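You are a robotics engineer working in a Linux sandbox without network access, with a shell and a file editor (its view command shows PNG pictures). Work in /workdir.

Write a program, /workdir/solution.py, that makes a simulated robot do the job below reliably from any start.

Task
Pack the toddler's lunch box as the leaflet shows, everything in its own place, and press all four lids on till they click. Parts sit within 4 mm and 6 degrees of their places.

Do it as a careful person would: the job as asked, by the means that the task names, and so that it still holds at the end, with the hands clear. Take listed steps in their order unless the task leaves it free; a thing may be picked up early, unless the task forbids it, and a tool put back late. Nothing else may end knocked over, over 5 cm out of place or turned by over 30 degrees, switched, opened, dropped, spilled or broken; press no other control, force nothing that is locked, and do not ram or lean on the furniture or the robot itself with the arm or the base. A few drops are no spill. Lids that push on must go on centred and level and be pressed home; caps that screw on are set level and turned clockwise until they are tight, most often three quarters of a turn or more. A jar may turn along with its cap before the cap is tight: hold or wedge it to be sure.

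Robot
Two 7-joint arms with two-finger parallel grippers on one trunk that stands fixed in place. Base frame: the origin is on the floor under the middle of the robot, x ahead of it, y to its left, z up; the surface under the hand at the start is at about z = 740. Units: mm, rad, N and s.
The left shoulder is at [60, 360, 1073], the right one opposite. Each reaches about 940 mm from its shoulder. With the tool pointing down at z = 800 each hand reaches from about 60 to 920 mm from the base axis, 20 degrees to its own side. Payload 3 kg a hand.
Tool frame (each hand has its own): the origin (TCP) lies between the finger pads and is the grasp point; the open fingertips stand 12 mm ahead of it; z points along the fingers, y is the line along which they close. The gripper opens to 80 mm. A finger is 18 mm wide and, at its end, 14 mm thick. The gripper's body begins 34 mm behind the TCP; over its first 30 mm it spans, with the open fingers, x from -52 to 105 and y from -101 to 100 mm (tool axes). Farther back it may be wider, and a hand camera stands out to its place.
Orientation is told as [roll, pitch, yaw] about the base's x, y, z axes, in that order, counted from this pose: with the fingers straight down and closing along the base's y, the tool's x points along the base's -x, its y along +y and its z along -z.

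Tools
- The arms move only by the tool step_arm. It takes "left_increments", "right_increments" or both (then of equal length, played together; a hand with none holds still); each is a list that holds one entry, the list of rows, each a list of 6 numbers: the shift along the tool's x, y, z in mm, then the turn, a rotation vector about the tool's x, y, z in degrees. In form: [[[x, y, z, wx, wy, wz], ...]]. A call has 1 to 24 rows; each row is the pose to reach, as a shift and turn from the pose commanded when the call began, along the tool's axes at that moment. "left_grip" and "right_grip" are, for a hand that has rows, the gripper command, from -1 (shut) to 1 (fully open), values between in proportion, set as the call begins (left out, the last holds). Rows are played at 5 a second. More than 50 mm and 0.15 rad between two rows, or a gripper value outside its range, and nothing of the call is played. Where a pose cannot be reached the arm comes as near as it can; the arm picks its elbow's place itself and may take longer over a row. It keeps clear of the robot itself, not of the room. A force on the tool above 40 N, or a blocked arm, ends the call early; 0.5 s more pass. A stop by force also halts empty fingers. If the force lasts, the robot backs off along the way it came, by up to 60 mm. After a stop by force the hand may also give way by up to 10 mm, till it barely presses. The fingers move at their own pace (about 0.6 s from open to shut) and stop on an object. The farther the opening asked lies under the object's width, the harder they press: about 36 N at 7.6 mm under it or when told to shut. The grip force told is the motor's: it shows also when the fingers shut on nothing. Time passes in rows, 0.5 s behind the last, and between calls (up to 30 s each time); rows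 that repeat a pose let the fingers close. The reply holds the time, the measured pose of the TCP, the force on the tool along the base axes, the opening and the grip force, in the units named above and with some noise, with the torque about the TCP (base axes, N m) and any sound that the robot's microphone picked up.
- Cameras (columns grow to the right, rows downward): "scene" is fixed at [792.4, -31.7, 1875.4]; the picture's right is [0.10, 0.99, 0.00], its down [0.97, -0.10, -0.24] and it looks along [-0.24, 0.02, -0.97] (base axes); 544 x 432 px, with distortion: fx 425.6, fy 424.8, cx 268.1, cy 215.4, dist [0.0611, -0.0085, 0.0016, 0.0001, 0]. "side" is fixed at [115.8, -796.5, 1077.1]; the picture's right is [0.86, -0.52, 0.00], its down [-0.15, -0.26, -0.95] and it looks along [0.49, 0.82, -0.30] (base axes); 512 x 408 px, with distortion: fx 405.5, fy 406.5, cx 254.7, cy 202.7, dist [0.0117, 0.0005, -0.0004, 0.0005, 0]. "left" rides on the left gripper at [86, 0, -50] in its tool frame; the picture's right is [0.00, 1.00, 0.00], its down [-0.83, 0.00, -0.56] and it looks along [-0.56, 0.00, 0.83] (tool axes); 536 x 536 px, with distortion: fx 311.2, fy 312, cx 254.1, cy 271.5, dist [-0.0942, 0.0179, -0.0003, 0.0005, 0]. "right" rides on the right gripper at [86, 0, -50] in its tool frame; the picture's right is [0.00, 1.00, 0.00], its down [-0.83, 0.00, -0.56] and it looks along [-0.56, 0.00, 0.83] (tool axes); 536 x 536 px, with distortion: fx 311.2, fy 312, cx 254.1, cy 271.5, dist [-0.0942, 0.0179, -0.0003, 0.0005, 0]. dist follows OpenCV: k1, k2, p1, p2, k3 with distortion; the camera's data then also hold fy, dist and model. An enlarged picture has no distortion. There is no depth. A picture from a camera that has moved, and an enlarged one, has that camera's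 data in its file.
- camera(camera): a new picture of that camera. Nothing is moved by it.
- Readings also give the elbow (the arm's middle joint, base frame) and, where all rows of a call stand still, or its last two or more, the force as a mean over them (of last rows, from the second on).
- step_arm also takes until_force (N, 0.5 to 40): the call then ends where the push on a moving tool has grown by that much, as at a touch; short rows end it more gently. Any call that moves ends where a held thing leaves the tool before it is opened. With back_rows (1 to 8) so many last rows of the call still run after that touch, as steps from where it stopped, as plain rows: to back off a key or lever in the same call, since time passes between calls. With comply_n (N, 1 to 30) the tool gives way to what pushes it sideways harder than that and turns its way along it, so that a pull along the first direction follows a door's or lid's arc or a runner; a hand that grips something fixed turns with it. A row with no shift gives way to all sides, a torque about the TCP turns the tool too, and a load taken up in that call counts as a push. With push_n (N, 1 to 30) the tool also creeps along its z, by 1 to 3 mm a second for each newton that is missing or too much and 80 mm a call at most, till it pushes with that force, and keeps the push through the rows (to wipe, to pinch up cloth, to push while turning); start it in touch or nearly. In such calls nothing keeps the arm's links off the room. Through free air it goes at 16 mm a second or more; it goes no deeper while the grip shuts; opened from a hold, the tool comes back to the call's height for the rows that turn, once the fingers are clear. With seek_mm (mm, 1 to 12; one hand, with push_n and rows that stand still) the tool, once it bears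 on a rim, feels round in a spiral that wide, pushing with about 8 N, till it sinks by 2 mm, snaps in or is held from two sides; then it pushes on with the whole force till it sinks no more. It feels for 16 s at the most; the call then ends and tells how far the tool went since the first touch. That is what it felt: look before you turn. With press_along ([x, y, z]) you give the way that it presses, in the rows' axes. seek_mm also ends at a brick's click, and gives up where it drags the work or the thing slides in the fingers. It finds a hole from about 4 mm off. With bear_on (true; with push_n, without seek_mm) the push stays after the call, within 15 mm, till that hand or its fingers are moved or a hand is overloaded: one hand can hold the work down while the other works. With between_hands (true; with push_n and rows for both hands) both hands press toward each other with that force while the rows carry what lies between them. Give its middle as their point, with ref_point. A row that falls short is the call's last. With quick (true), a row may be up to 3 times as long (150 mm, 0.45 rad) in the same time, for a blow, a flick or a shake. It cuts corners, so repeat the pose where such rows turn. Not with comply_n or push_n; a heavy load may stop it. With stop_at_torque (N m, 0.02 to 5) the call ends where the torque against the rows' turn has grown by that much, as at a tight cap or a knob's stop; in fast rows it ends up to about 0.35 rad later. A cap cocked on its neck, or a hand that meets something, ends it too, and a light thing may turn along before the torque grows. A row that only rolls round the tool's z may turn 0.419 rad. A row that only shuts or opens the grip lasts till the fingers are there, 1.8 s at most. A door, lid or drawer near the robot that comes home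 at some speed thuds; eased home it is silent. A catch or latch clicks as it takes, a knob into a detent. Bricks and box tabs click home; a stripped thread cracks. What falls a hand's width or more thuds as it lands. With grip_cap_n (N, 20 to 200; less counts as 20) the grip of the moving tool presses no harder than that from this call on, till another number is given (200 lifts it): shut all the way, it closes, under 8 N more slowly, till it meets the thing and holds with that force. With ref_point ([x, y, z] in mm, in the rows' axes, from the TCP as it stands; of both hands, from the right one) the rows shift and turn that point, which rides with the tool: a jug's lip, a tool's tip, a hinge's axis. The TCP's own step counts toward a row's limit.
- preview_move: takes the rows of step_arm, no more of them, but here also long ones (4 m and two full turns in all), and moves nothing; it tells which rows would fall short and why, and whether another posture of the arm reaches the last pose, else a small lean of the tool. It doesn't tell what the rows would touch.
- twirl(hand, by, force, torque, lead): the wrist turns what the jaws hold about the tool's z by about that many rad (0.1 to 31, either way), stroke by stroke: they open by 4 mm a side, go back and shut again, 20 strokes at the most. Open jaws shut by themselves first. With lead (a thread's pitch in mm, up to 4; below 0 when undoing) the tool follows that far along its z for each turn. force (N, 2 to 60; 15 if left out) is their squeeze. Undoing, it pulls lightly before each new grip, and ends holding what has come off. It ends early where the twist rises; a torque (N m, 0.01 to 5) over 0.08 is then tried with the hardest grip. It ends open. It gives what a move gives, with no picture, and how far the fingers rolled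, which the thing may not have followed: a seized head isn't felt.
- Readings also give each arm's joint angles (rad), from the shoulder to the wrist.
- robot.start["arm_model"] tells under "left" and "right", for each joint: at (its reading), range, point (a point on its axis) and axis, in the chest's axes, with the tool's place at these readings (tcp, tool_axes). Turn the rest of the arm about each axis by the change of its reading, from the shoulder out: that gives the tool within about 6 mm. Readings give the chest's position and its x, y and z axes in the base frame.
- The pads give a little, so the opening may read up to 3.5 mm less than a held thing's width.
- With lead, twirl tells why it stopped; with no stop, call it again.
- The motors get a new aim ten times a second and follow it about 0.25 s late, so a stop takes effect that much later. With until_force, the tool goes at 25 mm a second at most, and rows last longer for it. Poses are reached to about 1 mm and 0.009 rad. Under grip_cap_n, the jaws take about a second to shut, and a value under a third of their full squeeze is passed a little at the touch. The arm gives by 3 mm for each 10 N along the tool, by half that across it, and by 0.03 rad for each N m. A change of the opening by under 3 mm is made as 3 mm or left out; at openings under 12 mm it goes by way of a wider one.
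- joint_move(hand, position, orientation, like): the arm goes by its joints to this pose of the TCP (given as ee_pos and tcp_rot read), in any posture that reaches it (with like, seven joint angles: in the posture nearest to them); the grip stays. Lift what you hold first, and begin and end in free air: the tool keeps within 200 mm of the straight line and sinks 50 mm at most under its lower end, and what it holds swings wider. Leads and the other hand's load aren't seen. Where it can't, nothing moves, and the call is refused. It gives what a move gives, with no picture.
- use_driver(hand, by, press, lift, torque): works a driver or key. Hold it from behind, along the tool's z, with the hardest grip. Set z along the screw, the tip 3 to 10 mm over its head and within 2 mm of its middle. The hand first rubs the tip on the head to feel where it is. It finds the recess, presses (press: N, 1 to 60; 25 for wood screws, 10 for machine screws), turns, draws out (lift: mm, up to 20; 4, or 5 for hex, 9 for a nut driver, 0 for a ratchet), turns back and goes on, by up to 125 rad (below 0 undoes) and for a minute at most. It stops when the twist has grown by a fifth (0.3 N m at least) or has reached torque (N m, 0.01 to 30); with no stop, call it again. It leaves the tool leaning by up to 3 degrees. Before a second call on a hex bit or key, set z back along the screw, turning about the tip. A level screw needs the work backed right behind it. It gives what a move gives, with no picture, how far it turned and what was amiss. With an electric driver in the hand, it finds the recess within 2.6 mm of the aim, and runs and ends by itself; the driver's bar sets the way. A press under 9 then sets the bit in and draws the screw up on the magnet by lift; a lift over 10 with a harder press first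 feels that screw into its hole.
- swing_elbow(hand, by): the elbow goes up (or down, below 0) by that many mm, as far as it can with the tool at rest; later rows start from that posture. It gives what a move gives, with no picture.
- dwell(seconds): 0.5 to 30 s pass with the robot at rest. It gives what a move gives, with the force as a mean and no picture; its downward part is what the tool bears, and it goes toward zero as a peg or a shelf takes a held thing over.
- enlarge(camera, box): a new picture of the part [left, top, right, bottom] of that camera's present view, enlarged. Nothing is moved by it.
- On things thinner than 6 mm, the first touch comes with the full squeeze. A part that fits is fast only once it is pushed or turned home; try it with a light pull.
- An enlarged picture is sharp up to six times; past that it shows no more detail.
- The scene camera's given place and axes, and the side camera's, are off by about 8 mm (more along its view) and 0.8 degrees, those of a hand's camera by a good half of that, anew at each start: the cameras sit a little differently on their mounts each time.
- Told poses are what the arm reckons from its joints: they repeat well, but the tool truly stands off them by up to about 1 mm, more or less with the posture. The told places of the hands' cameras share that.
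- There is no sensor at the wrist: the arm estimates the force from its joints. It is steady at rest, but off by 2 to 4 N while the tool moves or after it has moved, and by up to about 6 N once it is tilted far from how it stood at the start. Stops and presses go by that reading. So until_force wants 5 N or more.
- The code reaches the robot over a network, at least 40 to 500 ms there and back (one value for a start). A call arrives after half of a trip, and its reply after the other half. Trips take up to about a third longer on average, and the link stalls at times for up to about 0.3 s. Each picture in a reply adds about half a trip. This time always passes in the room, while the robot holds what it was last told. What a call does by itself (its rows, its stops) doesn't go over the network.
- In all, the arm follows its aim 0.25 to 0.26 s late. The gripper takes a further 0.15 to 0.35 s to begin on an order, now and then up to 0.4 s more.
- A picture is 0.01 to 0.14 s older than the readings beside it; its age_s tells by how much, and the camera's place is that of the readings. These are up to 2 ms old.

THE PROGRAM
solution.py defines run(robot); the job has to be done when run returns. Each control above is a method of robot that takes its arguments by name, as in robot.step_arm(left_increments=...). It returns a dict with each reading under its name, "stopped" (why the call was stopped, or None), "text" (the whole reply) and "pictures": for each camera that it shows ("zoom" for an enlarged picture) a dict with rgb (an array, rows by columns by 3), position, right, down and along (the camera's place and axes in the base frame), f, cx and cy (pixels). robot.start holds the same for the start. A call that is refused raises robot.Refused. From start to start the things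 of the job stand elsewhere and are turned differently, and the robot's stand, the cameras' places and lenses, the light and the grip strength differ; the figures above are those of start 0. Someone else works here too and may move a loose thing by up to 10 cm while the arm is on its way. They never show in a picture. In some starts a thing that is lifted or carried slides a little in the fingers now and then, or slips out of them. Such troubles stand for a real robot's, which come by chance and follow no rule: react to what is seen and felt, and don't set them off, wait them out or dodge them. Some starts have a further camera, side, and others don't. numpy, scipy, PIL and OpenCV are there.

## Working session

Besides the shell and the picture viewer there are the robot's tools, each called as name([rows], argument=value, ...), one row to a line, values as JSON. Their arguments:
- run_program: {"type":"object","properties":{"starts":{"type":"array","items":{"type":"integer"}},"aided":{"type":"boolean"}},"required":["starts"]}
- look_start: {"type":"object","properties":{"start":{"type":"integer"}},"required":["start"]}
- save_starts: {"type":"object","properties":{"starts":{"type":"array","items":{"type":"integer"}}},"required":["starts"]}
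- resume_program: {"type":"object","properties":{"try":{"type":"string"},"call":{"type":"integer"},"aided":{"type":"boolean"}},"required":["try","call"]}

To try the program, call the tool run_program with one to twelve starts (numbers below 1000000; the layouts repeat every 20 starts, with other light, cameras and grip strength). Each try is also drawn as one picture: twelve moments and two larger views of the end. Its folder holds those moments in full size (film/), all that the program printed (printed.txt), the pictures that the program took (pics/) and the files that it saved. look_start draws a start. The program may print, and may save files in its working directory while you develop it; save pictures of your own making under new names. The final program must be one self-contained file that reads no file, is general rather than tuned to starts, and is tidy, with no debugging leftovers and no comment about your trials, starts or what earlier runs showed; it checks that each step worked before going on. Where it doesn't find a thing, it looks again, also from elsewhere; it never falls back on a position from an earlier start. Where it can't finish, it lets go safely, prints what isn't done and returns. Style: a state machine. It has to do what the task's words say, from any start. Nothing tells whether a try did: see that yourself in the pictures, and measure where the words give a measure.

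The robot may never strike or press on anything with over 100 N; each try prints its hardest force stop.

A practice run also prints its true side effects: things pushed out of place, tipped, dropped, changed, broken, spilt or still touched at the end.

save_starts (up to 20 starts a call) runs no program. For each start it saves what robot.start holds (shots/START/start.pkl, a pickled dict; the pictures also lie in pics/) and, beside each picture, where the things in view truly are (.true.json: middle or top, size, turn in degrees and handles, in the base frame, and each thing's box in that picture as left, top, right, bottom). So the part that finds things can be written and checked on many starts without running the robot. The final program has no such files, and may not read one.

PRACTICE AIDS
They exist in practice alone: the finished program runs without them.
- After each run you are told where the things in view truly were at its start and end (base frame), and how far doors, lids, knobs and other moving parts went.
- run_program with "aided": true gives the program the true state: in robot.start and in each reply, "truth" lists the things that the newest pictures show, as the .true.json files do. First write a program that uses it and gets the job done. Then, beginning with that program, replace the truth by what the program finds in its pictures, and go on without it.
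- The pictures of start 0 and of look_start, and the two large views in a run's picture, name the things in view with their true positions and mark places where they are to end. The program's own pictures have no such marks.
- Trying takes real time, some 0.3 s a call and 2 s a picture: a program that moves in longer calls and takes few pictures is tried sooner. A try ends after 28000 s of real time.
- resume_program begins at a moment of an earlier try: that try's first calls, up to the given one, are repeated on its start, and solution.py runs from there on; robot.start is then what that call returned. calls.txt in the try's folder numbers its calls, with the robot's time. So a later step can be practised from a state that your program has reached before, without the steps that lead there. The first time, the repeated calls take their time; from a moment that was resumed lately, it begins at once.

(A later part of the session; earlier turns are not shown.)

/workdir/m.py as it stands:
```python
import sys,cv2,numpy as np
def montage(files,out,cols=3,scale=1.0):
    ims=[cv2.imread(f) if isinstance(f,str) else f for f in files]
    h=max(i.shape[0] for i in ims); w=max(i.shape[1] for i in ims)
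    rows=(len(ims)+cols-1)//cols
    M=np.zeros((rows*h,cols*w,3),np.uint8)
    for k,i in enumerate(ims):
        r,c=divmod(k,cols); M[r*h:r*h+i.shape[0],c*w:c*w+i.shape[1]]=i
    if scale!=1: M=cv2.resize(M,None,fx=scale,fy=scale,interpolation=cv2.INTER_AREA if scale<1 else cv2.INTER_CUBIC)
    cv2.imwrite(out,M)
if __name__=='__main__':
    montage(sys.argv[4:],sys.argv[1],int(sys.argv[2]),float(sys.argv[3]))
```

View /workdir/a.png

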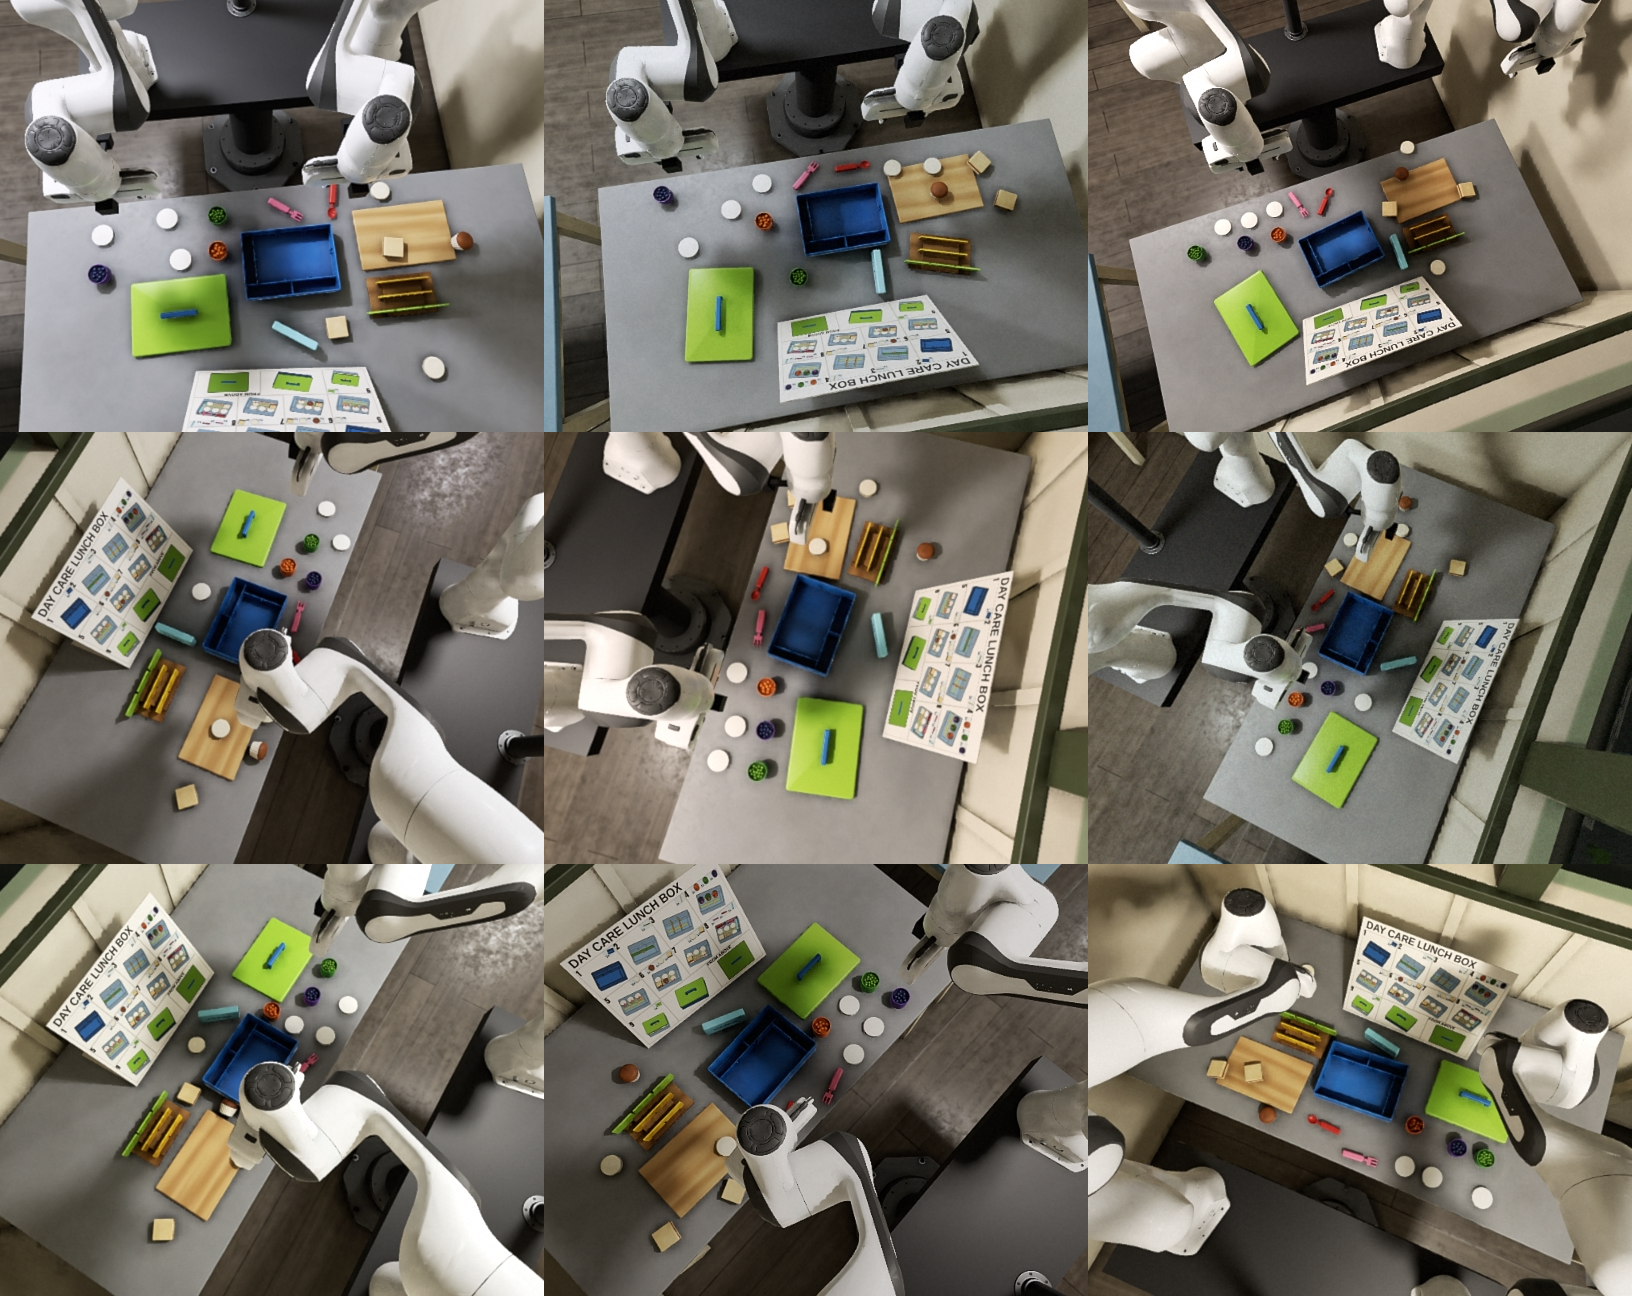

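View /workdir/b.png

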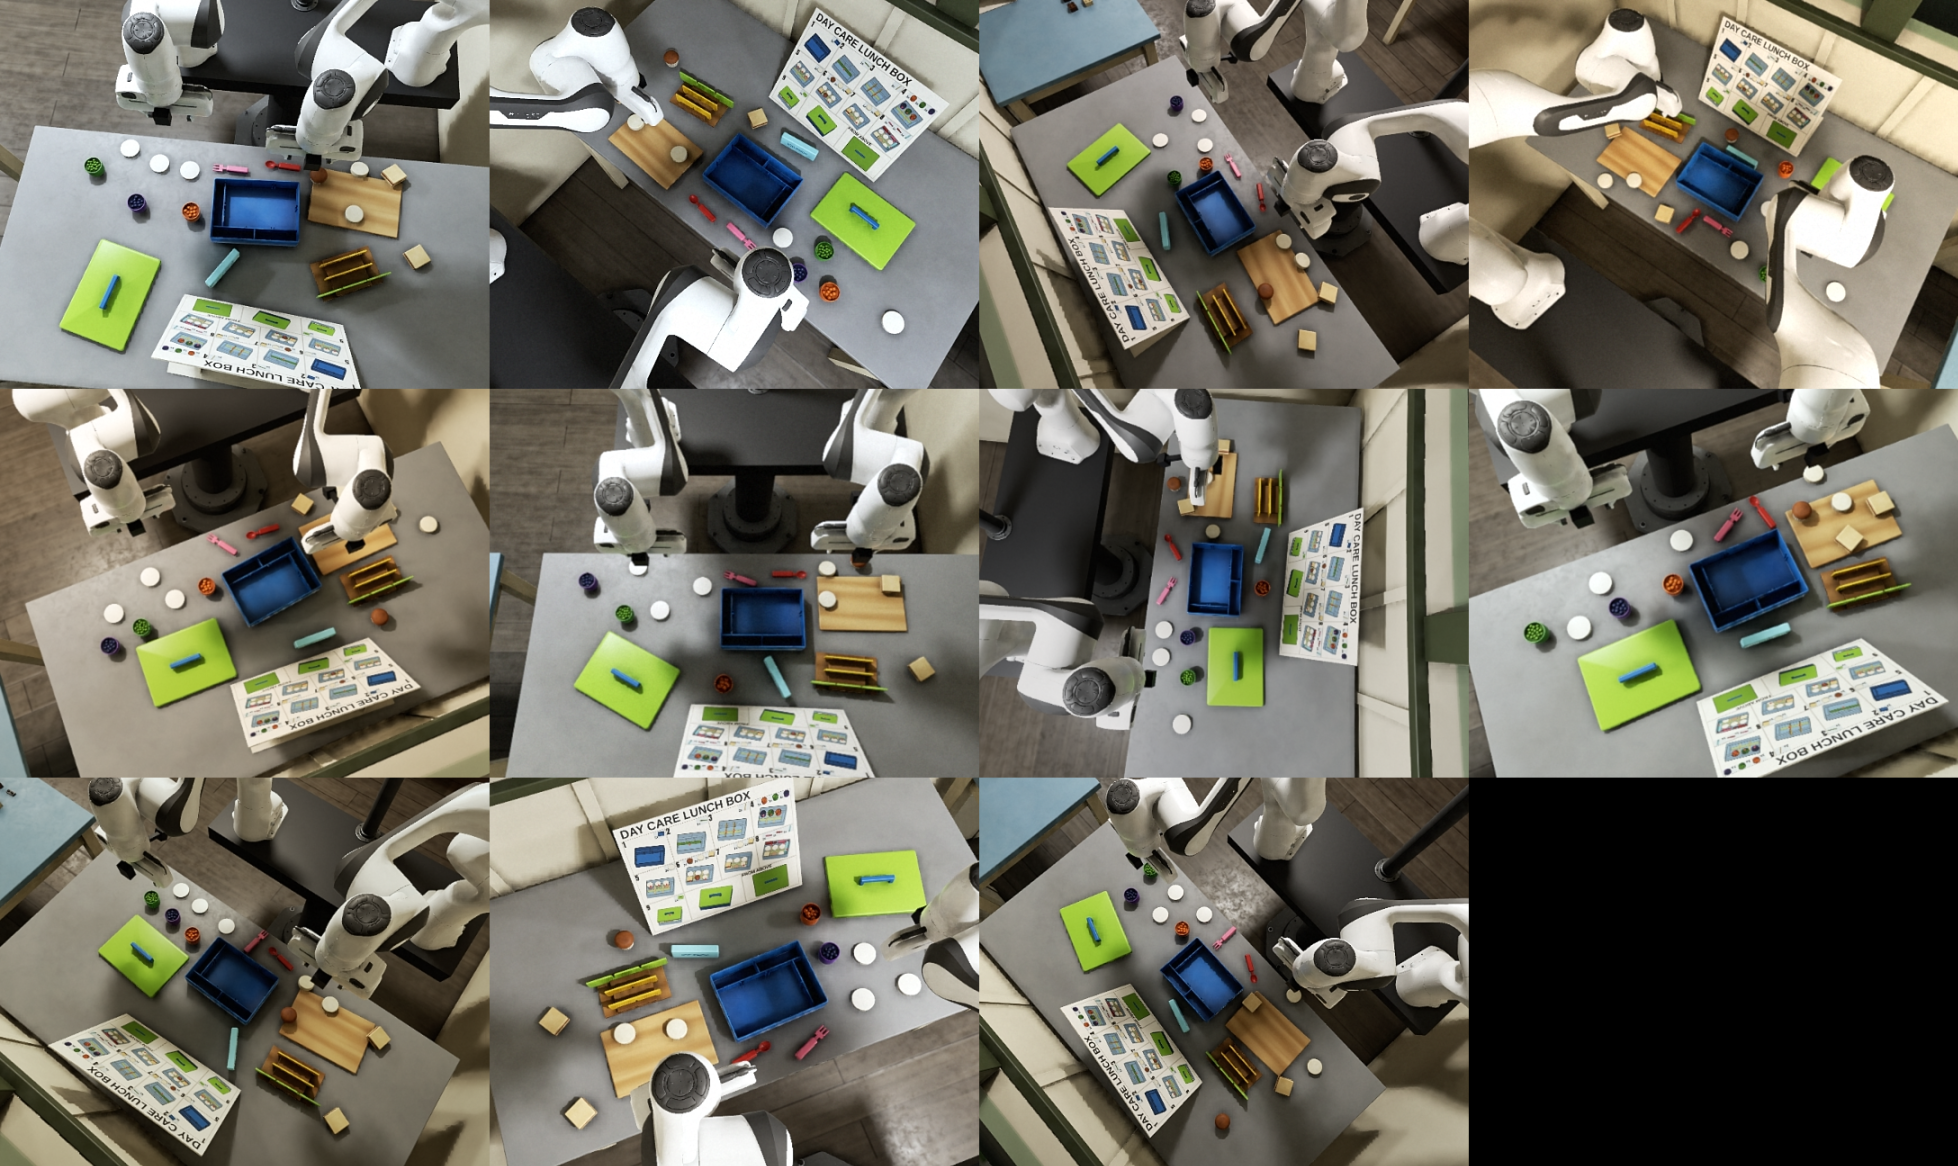

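```bash
cd /workdir; cat > tr.py <<'E'
import json,glob,pickle
def truth(s):
    out=[]
    for f in sorted(glob.glob(f'shots/{s}/pics/*.true.json')):
        for t in json.load(open(f))['things']:
            if not any(o['name']==t['name'] and o.get('centre')==t.get('centre') for o in out): out.append(t)
    return out
if __name__=='__main__':
    from collections import defaultdict
    D=defaultdict(list)
    for s in range(20):
        for t in truth(s): D[t['name']].append((s,t))
    for n,l in D.items():
        print(n,l[0][1]['size'], set(k for _,t in l for k in t), set(tuple(t['size']) for _,t in l))
        print('   ',' | '.join('%d: %d %d %d y%d%s'%(s,*t['centre'],t['yaw'],' T%d'%t['tilt'] if t['tilt'] else '') for s,t in l))
    for s in range(20):
        st=pickle.load(open(f'shots/{s}/start.pkl','rb'))
        print(s,st['left_ee_pos'],st['left_tcp_rot'],st['right_ee_pos'],st['right_tcp_rot'],list(st['pictures']),st['pictures']['scene']['position'],st['pictures']['scene']['rgb'].shape,st['pictures']['left']['rgb'].shape,st['pictures']['left']['f'],st['chest position'])
E
python3 tr.py
```

```text
lunch box [238.0, 172.0, 56.0] {'foot_top_z', 'box', 'yaw', 'centre', 'size', 'tilt', 'name'} {(238.0, 172.0, 56.0)}
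    0: 645 50 768 y-90 | 1: 695 -50 768 y-90 | 2: 709 -116 768 y-84 | 3: 645 -50 768 y-90 | 4: 644 8 768 y-94 | 5: 645 0 768 y-90 | 6: 684 46 768 y-90 | 7: 702 32 768 y-87 | 8: 524 64 768 y-87 | 9: 594 -95 768 y-87 | 10: 695 -100 768 y-90 | 11: 649 -92 768 y-90 | 12: 619 64 768 y-88 | 13: 652 -42 768 y96 | 14: 695 0 768 y-90 | 15: 604 -123 768 y-88 | 16: 645 6 768 y-88 | 17: 595 -50 768 y-90 | 18: 685 -11 768 y-87 | 19: 595 -150 768 y-90
long divider [201.0, 4.0, 36.0] {'foot_top_z', 'box', 'yaw', 'centre', 'size', 'tilt', 'name'} {(201.0, 4.0, 36.0)}
    0: 792 333 764 y-90 | 1: 867 199 764 y-106 | 2: 796 190 764 y-90 | 3: 845 220 764 y-89 | 4: 791 270 764 y-93 | 5: 802 223 764 y-87 | 6: 839 342 764 y-88 | 7: 844 327 764 y-88 | 8: 635 296 764 y-89 | 9: 765 179 764 y-66 | 10: 845 200 764 y-84 | 11: 827 202 764 y-91 | 12: 747 359 764 y-81 | 13: 796 240 764 y-90 | 14: 880 234 764 y-95 | 15: 801 189 764 y-87 | 16: 786 261 764 y-96 | 17: 754 266 764 y-82 | 18: 850 298 764 y-91 | 19: 746 140 764 y-90
short divider [128.0, 4.0, 36.0] {'foot_top_z', 'box', 'yaw', 'centre', 'size', 'tilt', 'name'} {(128.0, 4.0, 36.0)}
    0: 720 332 764 y-90 | 0: 756 332 764 y-90 | 1: 798 219 764 y-106 | 1: 832 209 764 y-106 | 2: 724 190 764 y-90 | 2: 760 190 764 y-90 | 3: 773 218 764 y-89 | 3: 809 219 764 y-89 | 4: 719 274 764 y-93 | 4: 755 272 764 y-93 | 5: 730 220 764 y-87 | 5: 766 222 764 y-87 | 6: 767 340 764 y-88 | 6: 803 341 764 y-88 | 7: 772 325 764 y-88 | 7: 808 326 764 y-88 | 8: 563 295 764 y-89 | 8: 599 296 764 y-89 | 9: 700 150 764 y-66 | 9: 733 164 764 y-66 | 10: 773 193 764 y-84 | 10: 809 196 764 y-84 | 11: 755 202 764 y-91 | 11: 791 202 764 y-91 | 12: 676 347 764 y-81 | 12: 711 353 764 y-81 | 13: 724 240 764 y-90 | 13: 760 240 764 y-90 | 14: 808 240 764 y-95 | 14: 844 237 764 y-95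 | 15: 729 185 764 y-87 | 15: 765 187 764 y-87 | 16: 715 269 764 y-96 | 16: 750 265 764 y-96 | 17: 683 256 764 y-82 | 17: 718 261 764 y-82 | 18: 778 299 764 y-91 | 18: 814 298 764 y-91 | 19: 674 140 764 y-90 | 19: 710 140 764 y-90
purple snack pot [50.0, 50.0, 38.0] {'foot_top_z', 'box', 'yaw', 'centre', 'size', 'tilt', 'name'} {(50.0, 50.0, 38.0)}
    0: 623 -435 759 y-27 | 1: 539 -540 759 y-179 | 2: 581 -411 759 y105 | 3: 508 -258 759 y-78 | 4: 604 -299 759 y125 | 5: 639 -207 759 y-45 | 6: 641 -229 759 y-92 | 7: 549 -348 759 y-64 | 8: 448 -260 759 y-93 | 9: 601 -426 759 y-51 | 10: 559 -361 759 y-166 | 11: 546 -547 759 y98 | 12: 668 -231 759 y160 | 13: 649 -536 759 y-51 | 14: 582 -520 759 y-142 | 15: 531 -322 759 y168 | 16: 596 -305 759 y-102 | 17: 535 -345 759 y-110 | 18: 724 -193 759 y63 | 19: 579 -541 759 y129
green snack pot [50.0, 50.0, 38.0] {'foot_top_z', 'box', 'yaw', 'centre', 'size', 'tilt', 'name'} {(50.0, 50.0, 38.0)}
    0: 502 -125 759 y-134 | 1: 835 -196 759 y104 | 2: 558 -571 759 y-133 | 3: 560 -378 759 y-61 | 4: 614 -403 759 y-75 | 5: 571 -376 759 y-4 | 6: 645 -339 759 y130 | 7: 641 -328 759 y-177 | 8: 450 -339 759 y-14 | 9: 505 -567 759 y-164 | 10: 653 -383 759 y29 | 11: 703 -273 759 y-24 | 12: 440 -222 759 y115 | 13: 634 -435 759 y-86 | 14: 680 -402 759 y15 | 15: 546 -445 759 y-158 | 16: 580 -506 759 y153 | 17: 526 -443 759 y45 | 18: 613 -459 759 y19 | 19: 466 -569 759 y-62
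orange snack pot [50.0, 50.0, 38.0] {'foot_top_z', 'box', 'yaw', 'centre', 'size', 'tilt', 'name'} {(50.0, 50.0, 38.0)}
    0: 596 -131 759 y84 | 1: 663 -268 759 y121 | 2: 591 -299 759 y-82 | 3: 597 -272 759 y-96 | 4: 573 -189 759 y66 | 5: 560 -285 759 y-171 | 6: 717 -123 759 y-83 | 7: 650 -139 759 y4 | 8: 462 -127 759 y-80 | 9: 611 -272 759 y31 | 10: 572 -456 759 y105 | 11: 583 -262 759 y112 | 12: 780 -98 759 y-44 | 13: 593 -220 759 y-71 | 14: 880 -108 759 y-176 | 15: 761 -137 759 y88 | 16: 589 -166 759 y63 | 17: 549 -248 759 y-76 | 18: 839 -191 759 y159 | 19: 526 -330 759 y-22
sandwich square [50.0, 50.0, 22.0] {'foot_top_z', 'box', 'yaw', 'centre', 'size', 'tilt', 'name'} {(50.0, 50.0, 22.0)}
    0: 634 326 761 y79 | 0: 820 151 751 y-89 | 1: 712 427 751 y60 | 1: 589 379 758 y-144 T11 | 2: 632 89 759 y160 T15 | 2: 657 365 757 y-98 T13 | 3: 605 449 751 y128 | 3: 488 99 756 y-172 T13 | 4: 497 367 760 y-69 T17 | 4: 481 250 756 y-66 T10 | 5: 866 373 751 y-168 | 5: 469 189 751 y-28 | 6: 641 541 751 y122 | 6: 789 211 751 y97 | 7: 518 327 751 y-157 | 7: 564 513 751 y-101 | 8: 396 476 760 y-170 T18 | 8: 426 372 761 y-147 | 9: 441 289 758 y-142 T12 | 9: 670 349 751 y34 | 10: 873 17 751 y150 | 10: 665 416 751 y3 | 11: 484 309 757 y-53 T10 | 11: 617 384 751 y-129 | 12: 428 156 751 y104 | 12: 581 488 758 y-39 T11 | 13: 464 144 751 y123 | 13: 575 365 759 y22 T15 | 14: 830 442 751 y31 | 14: 585 381 761 y-93 | 15: 476 130 761 y-161 | 15: 583 372 757 y179 T15 | 16: 637 284 761 y116 | 16: 581 397 761 y-88 | 17: 743 425 751 y68 | 17: 476 406 758 y-15 T12 | 18: 568 495 751 y117 | 18: 799 501 751 y124 | 19: 521 23 761 y-177 | 19: 630 294 756 y28 T10
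rice cake [50.0, 50.0, 16.0] {'foot_top_z', 'box', 'yaw', 'centre', 'size', 'tilt', 'name'} {(50.0, 50.0, 16.0)}
    0: 474 323 748 y4 | 0: 937 374 748 y-171 | 1: 565 125 758 y150 | 1: 578 242 758 y-120 | 2: 437 232 748 y-138 | 2: 873 170 748 y-147 | 3: 490 172 754 y69 T16 | 3: 593 257 758 y103 | 4: 596 237 758 y-46 | 4: 688 456 748 y-180 | 5: 629 423 753 y-22 T14 | 5: 475 313 748 y-77 | 6: 564 285 758 y170 | 6: 853 78 748 y104 | 7: 611 262 758 y-9 | 7: 792 491 748 y-72 | 8: 803 373 748 y-135 | 8: 583 519 748 y-2 | 9: 433 193 754 y151 T17 | 9: 570 179 758 y-96 | 10: 622 298 758 y162 | 10: 625 125 758 y107 | 11: 492 189 756 y-142 T22 | 11: 507 108 758 y-90 | 12: 415 394 748 y-171 | 12: 468 309 758 y-48 | 13: 474 271 748 y-57 | 13: 667 467 748 y-82 | 14: 633 194 758 y57 | 14: 535 201 753 y176 T13 | 15: 578 52 748 y176 | 15: 534 246 758 y132 | 16: 540 310 758 y-12 | 16: 437 282 748 y-52 | 17: 475 239 758 y-70 | 17: 459 141 754 y1 T16 | 18: 675 229 758 y162 | 18: 708 349 758 y134 | 19: 510 319 748 y31 | 19: 395 101 748 y62
mini muffin [50.0, 50.0, 41.0] {'foot_top_z', 'box', 'yaw', 'centre', 'size', 'tilt', 'name'} {(50.0, 50.0, 41.0)}
    0: 636 508 765 y100 T20 | 1: 655 239 770 y-88 | 2: 530 170 770 y-127 | 3: 472 272 762 y46 T76 | 4: 895 303 760 y145 | 5: 598 520 760 y-150 | 6: 670 187 763 y171 T76 | 7: 933 300 760 y-94 | 8: 327 277 760 y101 | 9: 469 74 770 y76 | 10: 865 365 760 y-106 | 11: 648 209 770 y-148 | 12: 792 125 760 y-173 | 13: 866 206 760 y31 | 14: 510 295 760 y73 | 15: 425 211 760 y167 | 16: 529 202 770 y17 | 17: 583 156 770 y105 | 18: 938 281 760 y136 | 19: 854 239 760 y-93
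ice pack [118.0, 20.0, 46.0] {'foot_top_z', 'box', 'yaw', 'centre', 'size', 'tilt', 'name'} {(118.0, 20.0, 46.0)}
    0: 828 42 763 y57 | 1: 855 24 763 y176 | 2: 782 63 763 y179 | 3: 825 58 763 y-2 | 4: 830 33 763 y-66 | 5: 816 -33 763 y-142 | 6: 847 -35 763 y-140 | 7: 853 29 763 y-114 | 8: 663 54 763 y-103 | 9: 757 -167 763 y145 | 10: 871 -142 763 y-83 | 11: 821 -122 763 y-111 | 12: 735 50 763 y-90 | 13: 851 9 763 y88 | 14: 859 40 763 y27 | 15: 753 11 763 y78 | 16: 785 -6 763 y-92 | 17: 761 80 763 y-149 | 18: 847 121 763 y-111 | 19: 735 -111 763 y-105
chunky spoon [105.0, 23.0, 16.0] {'foot_top_z', 'box', 'yaw', 'centre', 'size', 'tilt', 'name'} {(105.0, 23.0, 16.0)}
    0: 485 190 748 y-11 | 1: 538 13 748 y91 | 2: 527 -114 748 y139 | 3: 482 -19 748 y-40 | 4: 466 90 748 y-95 | 5: 484 64 748 y-111 | 6: 529 155 748 y-38 | 7: 545 108 748 y119 | 8: 364 117 748 y88 | 9: 440 -28 748 y-93 | 10: 541 -37 748 y83 | 11: 481 -62 748 y65 | 12: 453 78 748 y-11 | 13: 495 -1 748 y-94 | 14: 551 87 748 y90 | 15: 444 -16 748 y125 | 16: 487 116 748 y-167 | 17: 436 29 748 y-100 | 18: 556 79 748 y-80 | 19: 441 -66 748 y63
chunky fork [104.0, 22.0, 16.0] {'foot_top_z', 'box', 'yaw', 'centre', 'size', 'tilt', 'name'} {(104.0, 22.0, 16.0)}
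    0: 498 59 748 y54 | 1: 543 -129 748 y132 | 2: 507 -206 748 y16 | 3: 513 -134 748 y-85 | 4: 504 -35 748 y-82 | 5: 491 -49 748 y-142 | 6: 552 -28 748 y-106 | 7: 519 -43 748 y109 | 8: 317 -16 748 y-85 | 9: 465 -178 748 y-91 | 10: 546 -176 748 y-96 | 11: 499 -217 748 y-95 | 12: 491 -11 748 y-91 | 13: 486 -129 748 y-146 | 14: 567 -64 748 y-110 | 15: 440 -172 748 y65 | 16: 488 21 748 y122 | 17: 437 -72 748 y172 | 18: 532 -67 748 y-65 | 19: 434 -210 748 y2
snack pot lid [57.0, 57.0, 11.0] {'foot_top_z', 'box', 'yaw', 'centre', 'size', 'tilt', 'name'} {(57.0, 57.0, 11.0)}
    0: 518 -432 745 y-78 | 1: 546 -259 745 y-91 | 2: 496 -289 745 y75 | 3: 818 -101 745 y-143 | 4: 480 -172 745 y180 | 5: 553 -179 745 y166 | 6: 642 -127 745 y-86 | 7: 537 -146 745 y97 | 8: 346 -143 745 y-100 | 9: 481 -296 745 y-77 | 10: 540 -274 745 y-88 | 11: 673 -444 745 y169 | 12: 463 -111 745 y-90 | 13: 589 -320 745 y0 | 14: 590 -178 745 y-71 | 15: 448 -303 745 y-91 | 16: 483 -106 745 y-97 | 17: 450 -184 745 y-68 | 18: 696 -283 745 y-84 | 19: 432 -322 745 y28
0 [520.0, 176.4, 1023.2] [0.0, 0.0, 0.0] [501.1, -304.9, 1015.1] [0.0, 0.0, 0.0] ['scene', 'right', 'left', 'side'] [ 792.4  -31.7 1875.4] (432, 544, 3) (536, 536, 3) 311.2 [-0.1, 0.1, 1073.2]
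1 [530.9, 99.5, 1050.6] [0.0, 0.0, 0.0] [532.6, -422.8, 1005.7] [0.0, 0.0, 0.0] ['scene', 'right', 'left', 'side'] [ 917.5 -177.9 1945.3] (432, 544, 3) (536, 536, 3) 311.2 [0.0, -0.1, 1073.0]
2 [416.8, 581.5, 1018.1] [0.0, 0.0, 0.0] [464.1, -250.5, 1093.4] [0.0, 0.002, 0.0] ['scene', 'right', 'left', 'side'] [ 882.  -135.  2006.2] (432, 544, 3) (536, 536, 3) 311.2 [-0.0, -0.0, 1073.0]
3 [501.7, 142.9, 1010.6] [0.0, 0.0, 0.002] [594.4, -366.6, 1068.5] [0.0, 0.0, 0.0] ['scene', 'right', 'left', 'side'] [ 442.8  301.4 1857.4] (432, 544, 3) (536, 536, 3) 311.2 [0.1, 0.0, 1072.9]
4 [588.3, 210.2, 1013.4] [0.0, 0.0, 0.0] [491.1, -251.4, 1002.5] [0.0, 0.002, 0.002] ['scene', 'right', 'left', 'side'] [ 721.  -215.9 1860.7] (432, 544, 3) (536, 536, 3) 311.2 [0.1, -0.2, 1072.9]
5 [601.1, 227.7, 1010.0] [0.0, 0.0, 0.002] [563.8, -218.4, 1018.6] [0.0, 0.0, 0.0] ['scene', 'right', 'left', 'side'] [ 768.7 -251.9 1924.1] (432, 544, 3) (536, 536, 3) 311.2 [0.1, 0.0, 1072.9]
6 [521.3, 213.2, 1086.5] [0.0, -0.002, -0.002] [624.8, -245.0, 1066.0] [0.0, 0.003, 0.0] ['scene', 'right', 'left', 'side'] [ 446.8  339.8 1895.3] (432, 544, 3) (536, 536, 3) 311.2 [-0.2, 0.2, 1073.2]
7 [494.6, 167.9, 1000.7] [0.0, 0.0, -0.002] [523.3, -320.2, 1069.3] [0.0, 0.0, 0.0] ['scene', 'right', 'left', 'side'] [ 414.   167.8 1873.7] (432, 544, 3) (536, 536, 3) 311.2 [0.2, 0.0, 1072.9]
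8 [605.6, 321.6, 1016.4] [0.0, 0.002, 0.0] [637.8, -271.8, 992.4] [0.0, 0.002, 0.0] ['scene', 'right', 'left', 'side'] [ 249.9  -16.3 1845.2] (432, 544, 3) (536, 536, 3) 311.2 [-0.0, 0.2, 1073.1]
9 [527.2, 13.7, 1025.0] [0.0, 0.0, 0.0] [463.7, -310.4, 1045.4] [0.0, 0.0, 0.002] ['scene', 'right', 'left', 'side'] [ 940.3  -97.2 1933.5] (432, 544, 3) (536, 536, 3) 311.2 [-0.1, -0.0, 1073.0]
10 [578.1, 196.6, 1016.6] [0.0, 0.0, 0.0] [421.8, -297.4, 1036.7] [0.0, 0.0, 0.0] ['scene', 'right', 'left', 'side'] [ 338.  -293.8 1883.5] (432, 544, 3) (536, 536, 3) 311.2 [0.1, -0.2, 1072.9]
11 [518.6, 86.1, 1040.6] [0.0, 0.0, 0.0] [509.0, -367.1, 1030.6] [0.0, -0.002, 0.002] ['scene', 'right', 'left', 'side'] [ 844.5  270.3 1930.3] (432, 544, 3) (536, 536, 3) 311.2 [0.1, -0.2, 1073.0]
12 [599.6, 283.2, 1067.2] [0.0, 0.0, 0.0] [547.8, -247.8, 1093.5] [0.0, 0.0, 0.0] ['scene', 'right', 'left', 'side'] [ 209.2 -162.5 1917.9] (432, 544, 3) (536, 536, 3) 311.2 [-0.1, 0.1, 1073.1]
13 [677.5, 105.8, 1090.5] [0.0, 0.0, 0.0] [455.4, -319.5, 1082.4] [-0.002, -0.002, 0.002] ['scene', 'right', 'left', 'side'] [ 924.4 -243.7 2216.1] (432, 544, 3) (536, 536, 3) 311.2 [0.1, 0.1, 1072.9]
14 [591.2, 191.4, 1057.5] [0.002, -0.002, -0.002] [580.8, -292.9, 1001.4] [0.0, 0.0, 0.0] ['scene', 'right', 'left', 'side'] [ 951.2  -62.6 1938.1] (432, 544, 3) (536, 536, 3) 311.2 [0.1, 0.2, 1073.0]
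15 [555.0, 103.9, 1041.6] [0.0, 0.0, 0.002] [459.2, -416.5, 1081.4] [0.0, 0.002, 0.002] ['scene', 'right', 'left', 'side'] [ 647.1 -333.1 1875. ] (432, 544, 3) (536, 536, 3) 311.2 [-0.1, 0.0, 1073.1]
16 [509.5, 151.2, 1043.8] [0.0, -0.002, 0.0] [454.5, -275.8, 1014.0] [0.0, 0.0, 0.0] ['scene', 'right', 'left', 'side'] [ 872.4 -168.7 1816.9] (432, 544, 3) (536, 536, 3) 311.2 [0.0, 0.1, 1073.0]
17 [526.3, 170.7, 1066.9] [0.0, 0.0, 0.0] [551.3, -373.8, 1002.7] [0.0, 0.0, 0.0] ['scene', 'right', 'left', 'side'] [ 840.   171.1 1838.9] (432, 544, 3) (536, 536, 3) 311.2 [0.1, 0.0, 1073.0]
18 [490.0, 217.7, 1059.2] [0.0, 0.0, 0.0] [616.9, -301.1, 995.5] [0.0, 0.0, 0.0] ['scene', 'right', 'left', 'side'] [ 419.5  187.2 1929.4] (432, 544, 3) (536, 536, 3) 311.2 [0.0, -0.1, 1073.0]
19 [407.7, 49.3, 1068.5] [0.0, 0.0, 0.0] [485.5, -455.2, 1052.7] [0.0, 0.0, 0.0] ['scene', 'right', 'left', 'side'] [ 629.9   -9.1 1972. ] (432, 544, 3) (536, 536, 3) 311.2 [0.2, -0.2, 1073.0]
```

look_start(start=8)

```text
clock: 0.0
left_ee_pos: [605.6, 321.6, 1016.4]
left_tcp_rot: [0.0, 0.002, 0.0]
left_ft_force: [0.0, 0.0, 0.0]
left_moment: [0.0, 0.0, 0.0]
left_grip_width: 80.0
left_grip_force: 0.0
left_joint angles: [0.098, 0.059, -0.026, 2.143, 0.002, 0.941, 0.07]
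left_elbow: [160.0, 352.1, 1383.9]
right_ee_pos: [637.8, -271.8, 992.4]
right_tcp_rot: [0.0, 0.002, 0.0]
right_ft_force: [0.0, 0.0, 0.0]
right_moment: [0.0, 0.0, 0.0]
right_grip_width: 80.0
right_grip_force: 0.1
right_joint angles: [0.077, 0.192, 0.077, 2.032, -0.017, 0.92, 0.164]
right_elbow: [201.0, -343.1, 1366.9]
chest position: [-0.0, 0.2, 1073.1]
chest axes: [[1.0, 0.0004, 0.0], [-0.0004, 1.0, 0.0], [0.0, 0.0, 1.0]]
pictures: runs/002_start8/pics/000_scene.png, runs/002_start8/pics/000_right.png, runs/002_start8/pics/000_left.png, runs/002_start8/pics/000_side.png
```

```bash
cd /workdir; python3 m.py a.png 2 1.5 runs/002_start8/pics/000_{scene,right,left,side}.png
cat > solution.py <<'E'
import numpy as np, cv2
def run(robot):
    for i,b in enumerate([[265,45,435,200],[265,45,355,125],[345,60,435,140],[258,100,348,180],[335,115,425,195],[215,170,335,270]]):
        r=robot.enlarge(camera='scene',box=b)
        print(r['text']); print({k:(v if k!='rgb' else v.shape) for k,v in r['pictures']['zoom'].items()})
    r=robot.camera(camera='side'); print(r['text'])
    print(robot.start.get('truth'))
    print([x for x in dir(robot) if not x.startswith('_')])
E
```

```text
(no output)
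```

View /workdir/a.png

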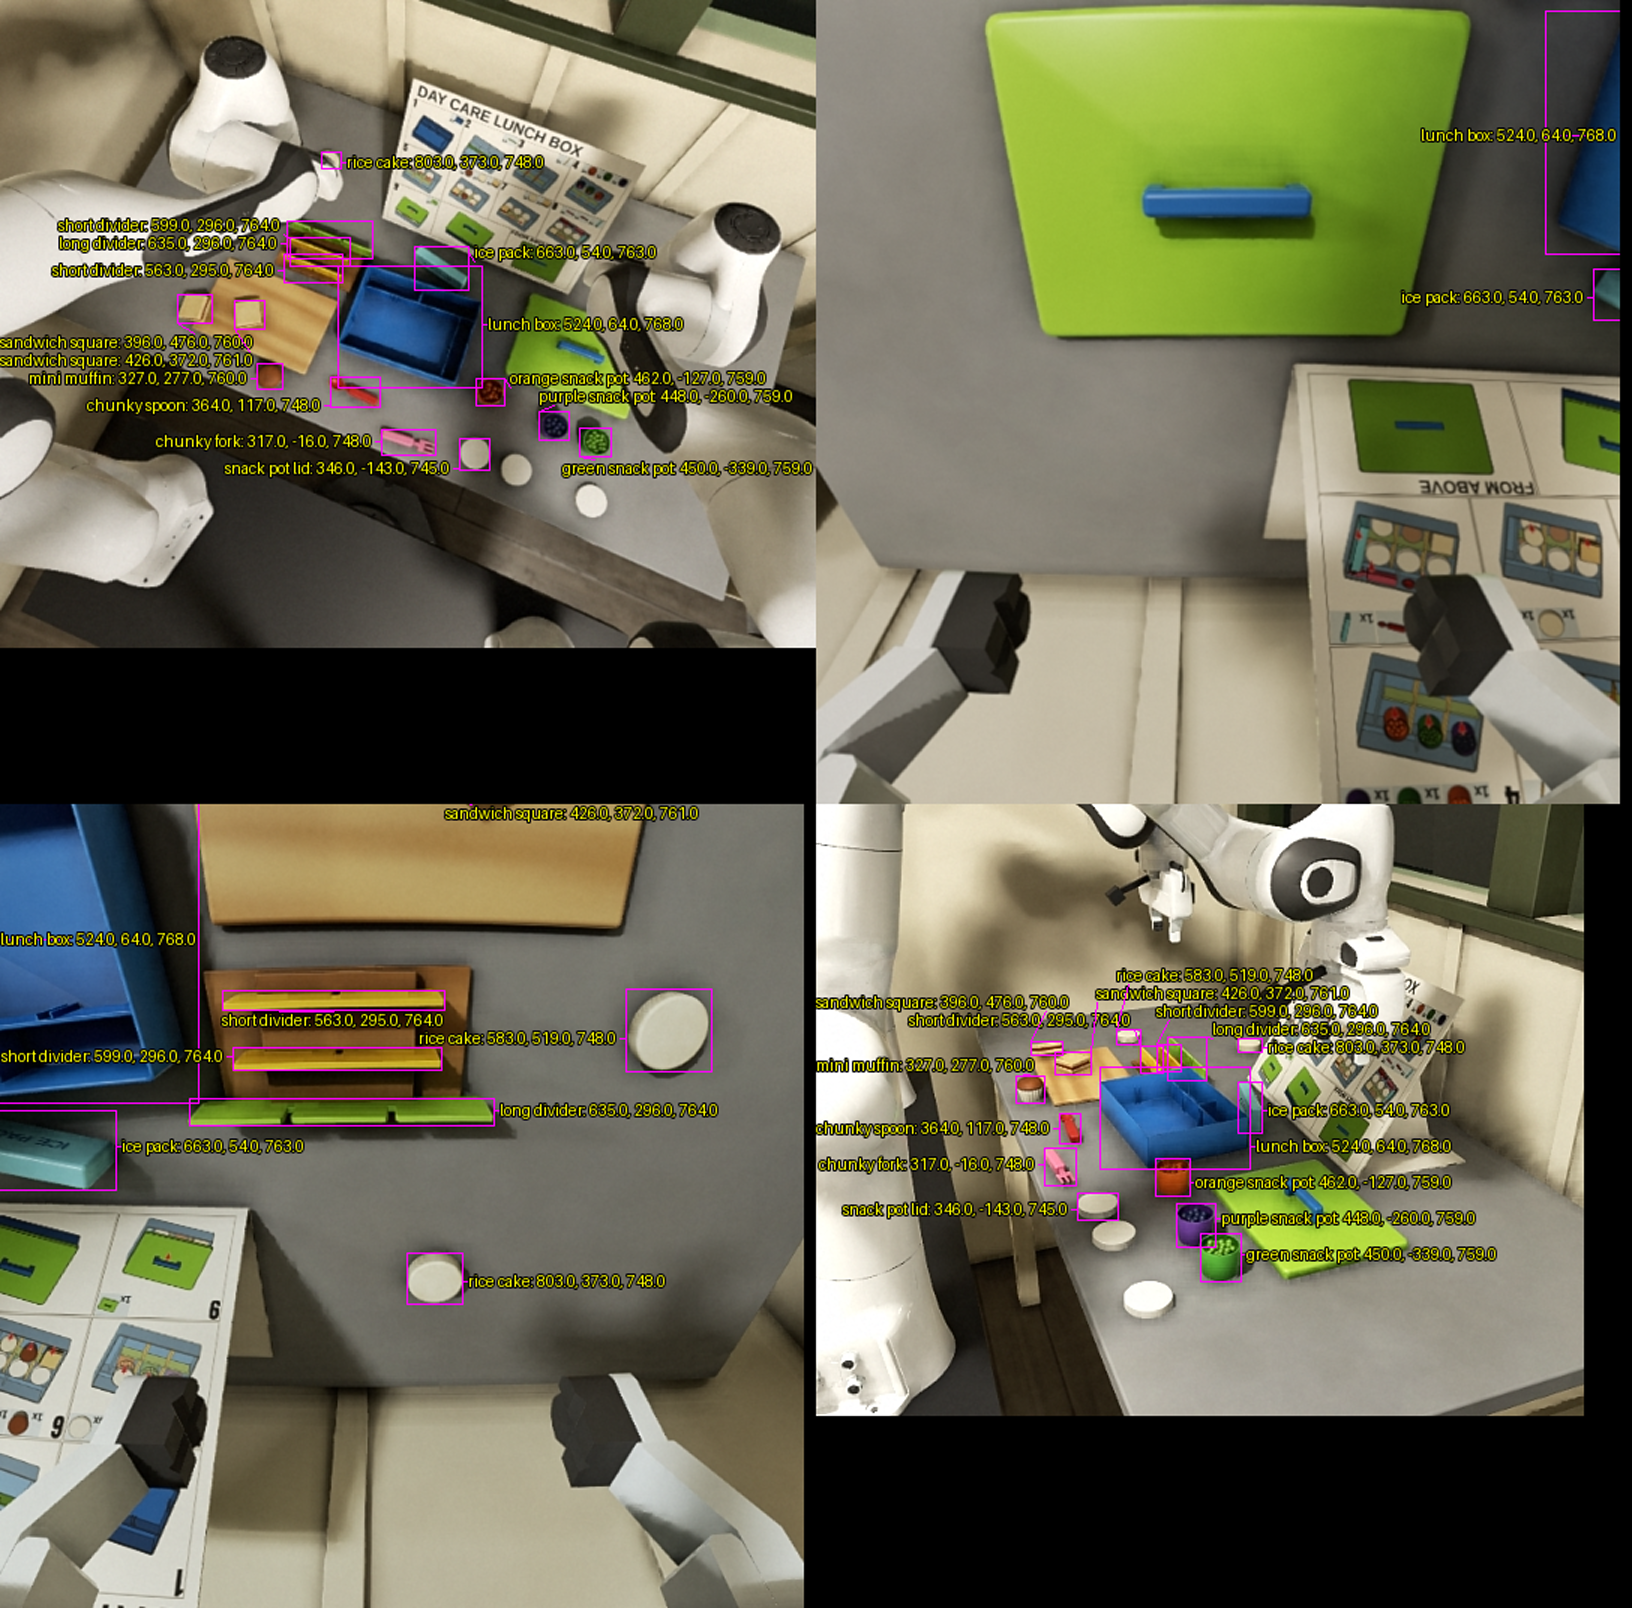

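run_program(starts=[8], aided=true)

```text
start 8: the program ran to its end; ended at 1 s after 7 calls; force stops 0; side effects: none; picture: runs/003_start8/film.png
truly, at the start (base frame, mm): lunch box middle [524.0, 64.0, 768.0], turned -87.0 degrees; long divider middle [635.0, 296.0, 764.0], turned -89.0 degrees; short divider middle [563.0, 295.0, 764.0], turned -89.0 degrees; short divider middle [599.0, 296.0, 764.0], turned -89.0 degrees; purple snack pot middle [448.0, -260.0, 759.0], turned -93.0 degrees; green snack pot middle [450.0, -339.0, 759.0], turned -14.0 degrees; orange snack pot middle [462.0, -127.0, 759.0], turned -80.0 degrees; sandwich square middle [396.0, 476.0, 760.0], turned -170.0 degrees; rice cake middle [803.0, 373.0, 748.0], turned -135.0 degrees; sandwich square middle [426.0, 372.0, 761.0], turned -147.0 degrees; rice cake middle [583.0, 519.0, 748.0], turned -2.0 degrees; mini muffin middle [327.0, 277.0, 760.0], turned 101.0 degrees; ice pack middle [663.0, 54.0, 763.0], turned -103.0 degrees; chunky spoon middle [364.0, 117.0, 748.0], turned 88.0 degrees; chunky fork middle [317.0, -16.0, 748.0], turned -85.0 degrees; snack pot lid middle [346.0, -143.0, 745.0], turned -100.0 degrees
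truly, at the end (base frame, mm): lunch box middle [524.0, 64.0, 768.0], turned -87.0 degrees; long divider middle [635.0, 296.0, 764.0], turned -89.0 degrees; short divider middle [563.0, 295.0, 764.0], turned -89.0 degrees; short divider middle [599.0, 296.0, 764.0], turned -89.0 degrees; purple snack pot middle [448.0, -260.0, 759.0], turned -93.0 degrees; green snack pot middle [450.0, -339.0, 759.0], turned -14.0 degrees; orange snack pot middle [462.0, -127.0, 759.0], turned -80.0 degrees; sandwich square middle [396.0, 476.0, 760.0], turned -170.0 degrees; rice cake middle [803.0, 373.0, 748.0], turned -135.0 degrees; sandwich square middle [426.0, 372.0, 761.0], turned -147.0 degrees; rice cake middle [583.0, 519.0, 748.0], turned -2.0 degrees; mini muffin middle [327.0, 277.0, 760.0], turned 101.0 degrees; ice pack middle [663.0, 54.0, 763.0], turned -103.0 degrees; chunky spoon middle [364.0, 117.0, 748.0], turned 88.0 degrees; chunky fork middle [317.0, -16.0, 748.0], turned -85.0 degrees; snack pot lid middle [346.0, -143.0, 745.0], turned -100.0 degrees
.9222,  0.    ]), 'down': array([-0.8905, -0.3735, -0.2598]), 'along': array([ 0.2396,  0.1005, -0.9657]), 'f': 1616.9, 'cx': 242.1, 'cy': 197.7, 'age_s': 0.026, 'rgb': (435, 544, 3)}
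taken
[{'name': 'lunch box', 'centre': [524.0, 64.0, 768.0], 'size': [238.0, 172.0, 56.0], 'yaw': -87.0, 'tilt': 0, 'foot_top_z': [740.0, 796.0]}, {'name': 'long divider', 'centre': [635.0, 296.0, 764.0], 'size': [201.0, 4.0, 36.0], 'yaw': -89.0, 'tilt': 0, 'foot_top_z': [746.0, 782.0]}, {'name': 'short divider', 'centre': [563.0, 295.0, 764.0], 'size': [128.0, 4.0, 36.0], 'yaw': -89.0, 'tilt': 0, 'foot_top_z': [746.0, 782.0]}, {'name': 'short divider', 'centre': [599.0, 296.0, 764.0], 'size': [128.0, 4.0, 36.0], 'yaw': -89.0, 'tilt': 0, 'foot_top_z': [746.0, 782.0]}, {'name': 'purple snack pot', 'centre': [448.0, -260.0, 759.0], 'size': [50.0, 50.0, 38.0], 'yaw': -93.0, 'tilt': 0, 'foot_top_z': [740.0, 778.0]}, {'name': 'green snack pot', 'centre': [450.0, -339.0, 759.0], 'size': [50.0, 50.0, 38.0], 'yaw': -14.0, 'tilt': 0, 'foot_top_z': [740.0, 778.0]}, {'name': 'orange snack pot', 'centre': [462.0, -127.0, 759.0], 'size': [50.0, 50.0, 38.0], 'yaw': -80.0, 'tilt': 0, 'foot_top_z': [740.0, 778.0]}, {'name': 'sandwich square', 'centre': [396.0, 476.0, 760.0], 'size': [50.0, 50.0, 22.0], 'yaw': -170.0, 'tilt': 18, 'foot_top_z': [740.0, 779.0]}, {'name': 'rice cake', 'centre': [803.0, 373.0, 748.0], 'size': [50.0, 50.0, 16.0], 'yaw': -135.0, 'tilt': 0, 'foot_top_z': [740.0, 756.0]}, {'name': 'sandwich square', 'centre': [426.0, 372.0, 761.0], 'size': [50.0, 50.0, 22.0], 'yaw': -147.0, 'tilt': 0, 'foot_top_z': [750.0, 772.0]}, {'name': 'rice cake', 'centre': [583.0, 519.0, 748.0], 'size': [50.0, 50.0, 16.0], 'yaw': -2.0, 'tilt': 0, 'foot_top_z': [740.0, 756.0]}, {'name': 'mini muffin', 'centre': [327.0, 277.0, 760.0], 'size': [50.0, 50.0, 41.0], 'yaw': 101.0, 'tilt': 0, 'foot_top_z': [740.0, 781.0]}, {'name': 'ice pack', 'centre': [663.0, 54.0, 763.0], 'size': [118.0, 20.0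, 46.0], 'yaw': -103.0, 'tilt': 0, 'foot_top_z': [740.0, 786.0]}, {'name': 'chunky spoon', 'centre': [364.0, 117.0, 748.0], 'size': [105.0, 23.0, 16.0], 'yaw': 88.0, 'tilt': 0, 'foot_top_z': [740.0, 756.0]}, {'name': 'chunky fork', 'centre': [317.0, -16.0, 748.0], 'size': [104.0, 22.0, 16.0], 'yaw': -85.0, 'tilt': 0, 'foot_top_z': [740.0, 756.0]}, {'name': 'snack pot lid', 'centre': [346.0, -143.0, 745.0], 'size': [57.0, 57.0, 11.0], 'yaw': -100.0, 'tilt': 0, 'foot_top_z': [740.0, 751.0]}]
['Refused', 'start']
```

```bash
cd /workdir; ls runs/003_start8 runs/003_start8/pics; cat runs/003_start8/calls.txt; head -c 1500 runs/003_start8/printed.txt; python3 m.py a.png 3 1.2 runs/003_start8/pics/*zoom*.png
```

```text
runs/003_start8:
calls.txt
film
film.png
pics
printed.txt
solution.py

runs/003_start8/pics:
000_left.json
000_left.png
000_right.json
000_right.png
000_scene.json
000_scene.png
000_side.json
000_side.png
001_zoom.json
001_zoom.png
002_zoom.json
002_zoom.png
003_zoom.json
003_zoom.png
004_zoom.json
004_zoom.png
005_zoom.json
005_zoom.png
006_zoom.json
006_zoom.png
007_side.json
007_side.png
1 0.1 s enlarge
2 0.3 s enlarge
3 0.5 s enlarge
4 0.6 s enlarge
5 0.8 s enlarge
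6 0.9 s enlarge
7 1.1 s camera
2.83 times; it has an f, cx and cy of its own
{'position': array([ 249.9,  -16.3, 1845.2]), 'right': array([ 0.3867, -0.9222,  0.    ]), 'down': array([-0.8905, -0.3735, -0.2598]), 'along': array([ 0.2396,  0.1005, -0.9657]), 'f': 1052.6, 'cx': 42.7, 'cy': 478.7, 'age_s': 0.032, 'rgb': (435, 544, 3)}
5.51 times; it has an f, cx and cy of its own
{'position': array([ 249.9,  -16.3, 1845.2]), 'right': array([ 0.3867, -0.9222,  0.    ]), 'down': array([-0.8905, -0.3735, -0.2598]), 'along': array([ 0.2396,  0.1005, -0.9657]), 'f': 2049.1, 'cx': 42.3, 'cy': 932.0, 'age_s': 0.048, 'rgb': (435, 544, 3)}
5.49 times; it has an f, cx and cy of its own
{'position': array([ 249.9,  -16.3, 1845.2]), 'right': array([ 0.3867, -0.9222,  0.    ]), 'down': array([-0.8905, -0.3735, -0.2598]), 'along': array([ 0.2396,  0.1005, -0.9657]), 'f': 2038.9, 'cx': -388.3, 'cy': 845.0, 'age_s': 0.028, 'rgb': (435, 544, 3)}
5.46 times; it has an f, cx and cy of its own
{'position': array([ 249.9,  -16.3, 1845.2]), 'right': array([ 0.3867, -0.9222,  0.    ]), 'down': array([-0.8905, -0.3735, -0.2598]), 'along': array([ 0.2396,  0.1005, -0.9657]), 'f': 2028.8, 'cx': 82.0, 'cy': 628.2, 'age_s': 0.03, 'rgb': (435, 544, 3)}
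5.45 times; it has an f, cx and cy of its own
{'position': array([ 249.9,  -16.3, 1845.2]), 'right': array([ 0.3867, -0.9222,  0.    ]), 'down': array([-0.8905, -0.3735, -0.2598]), 'along': array([ 0.2396,  0.1005, -0.9657]), 'f': 2026.7, 'cx': -332.9, 'cy': 545.8, 'age_s': 0.023, 'rgb': (4
```

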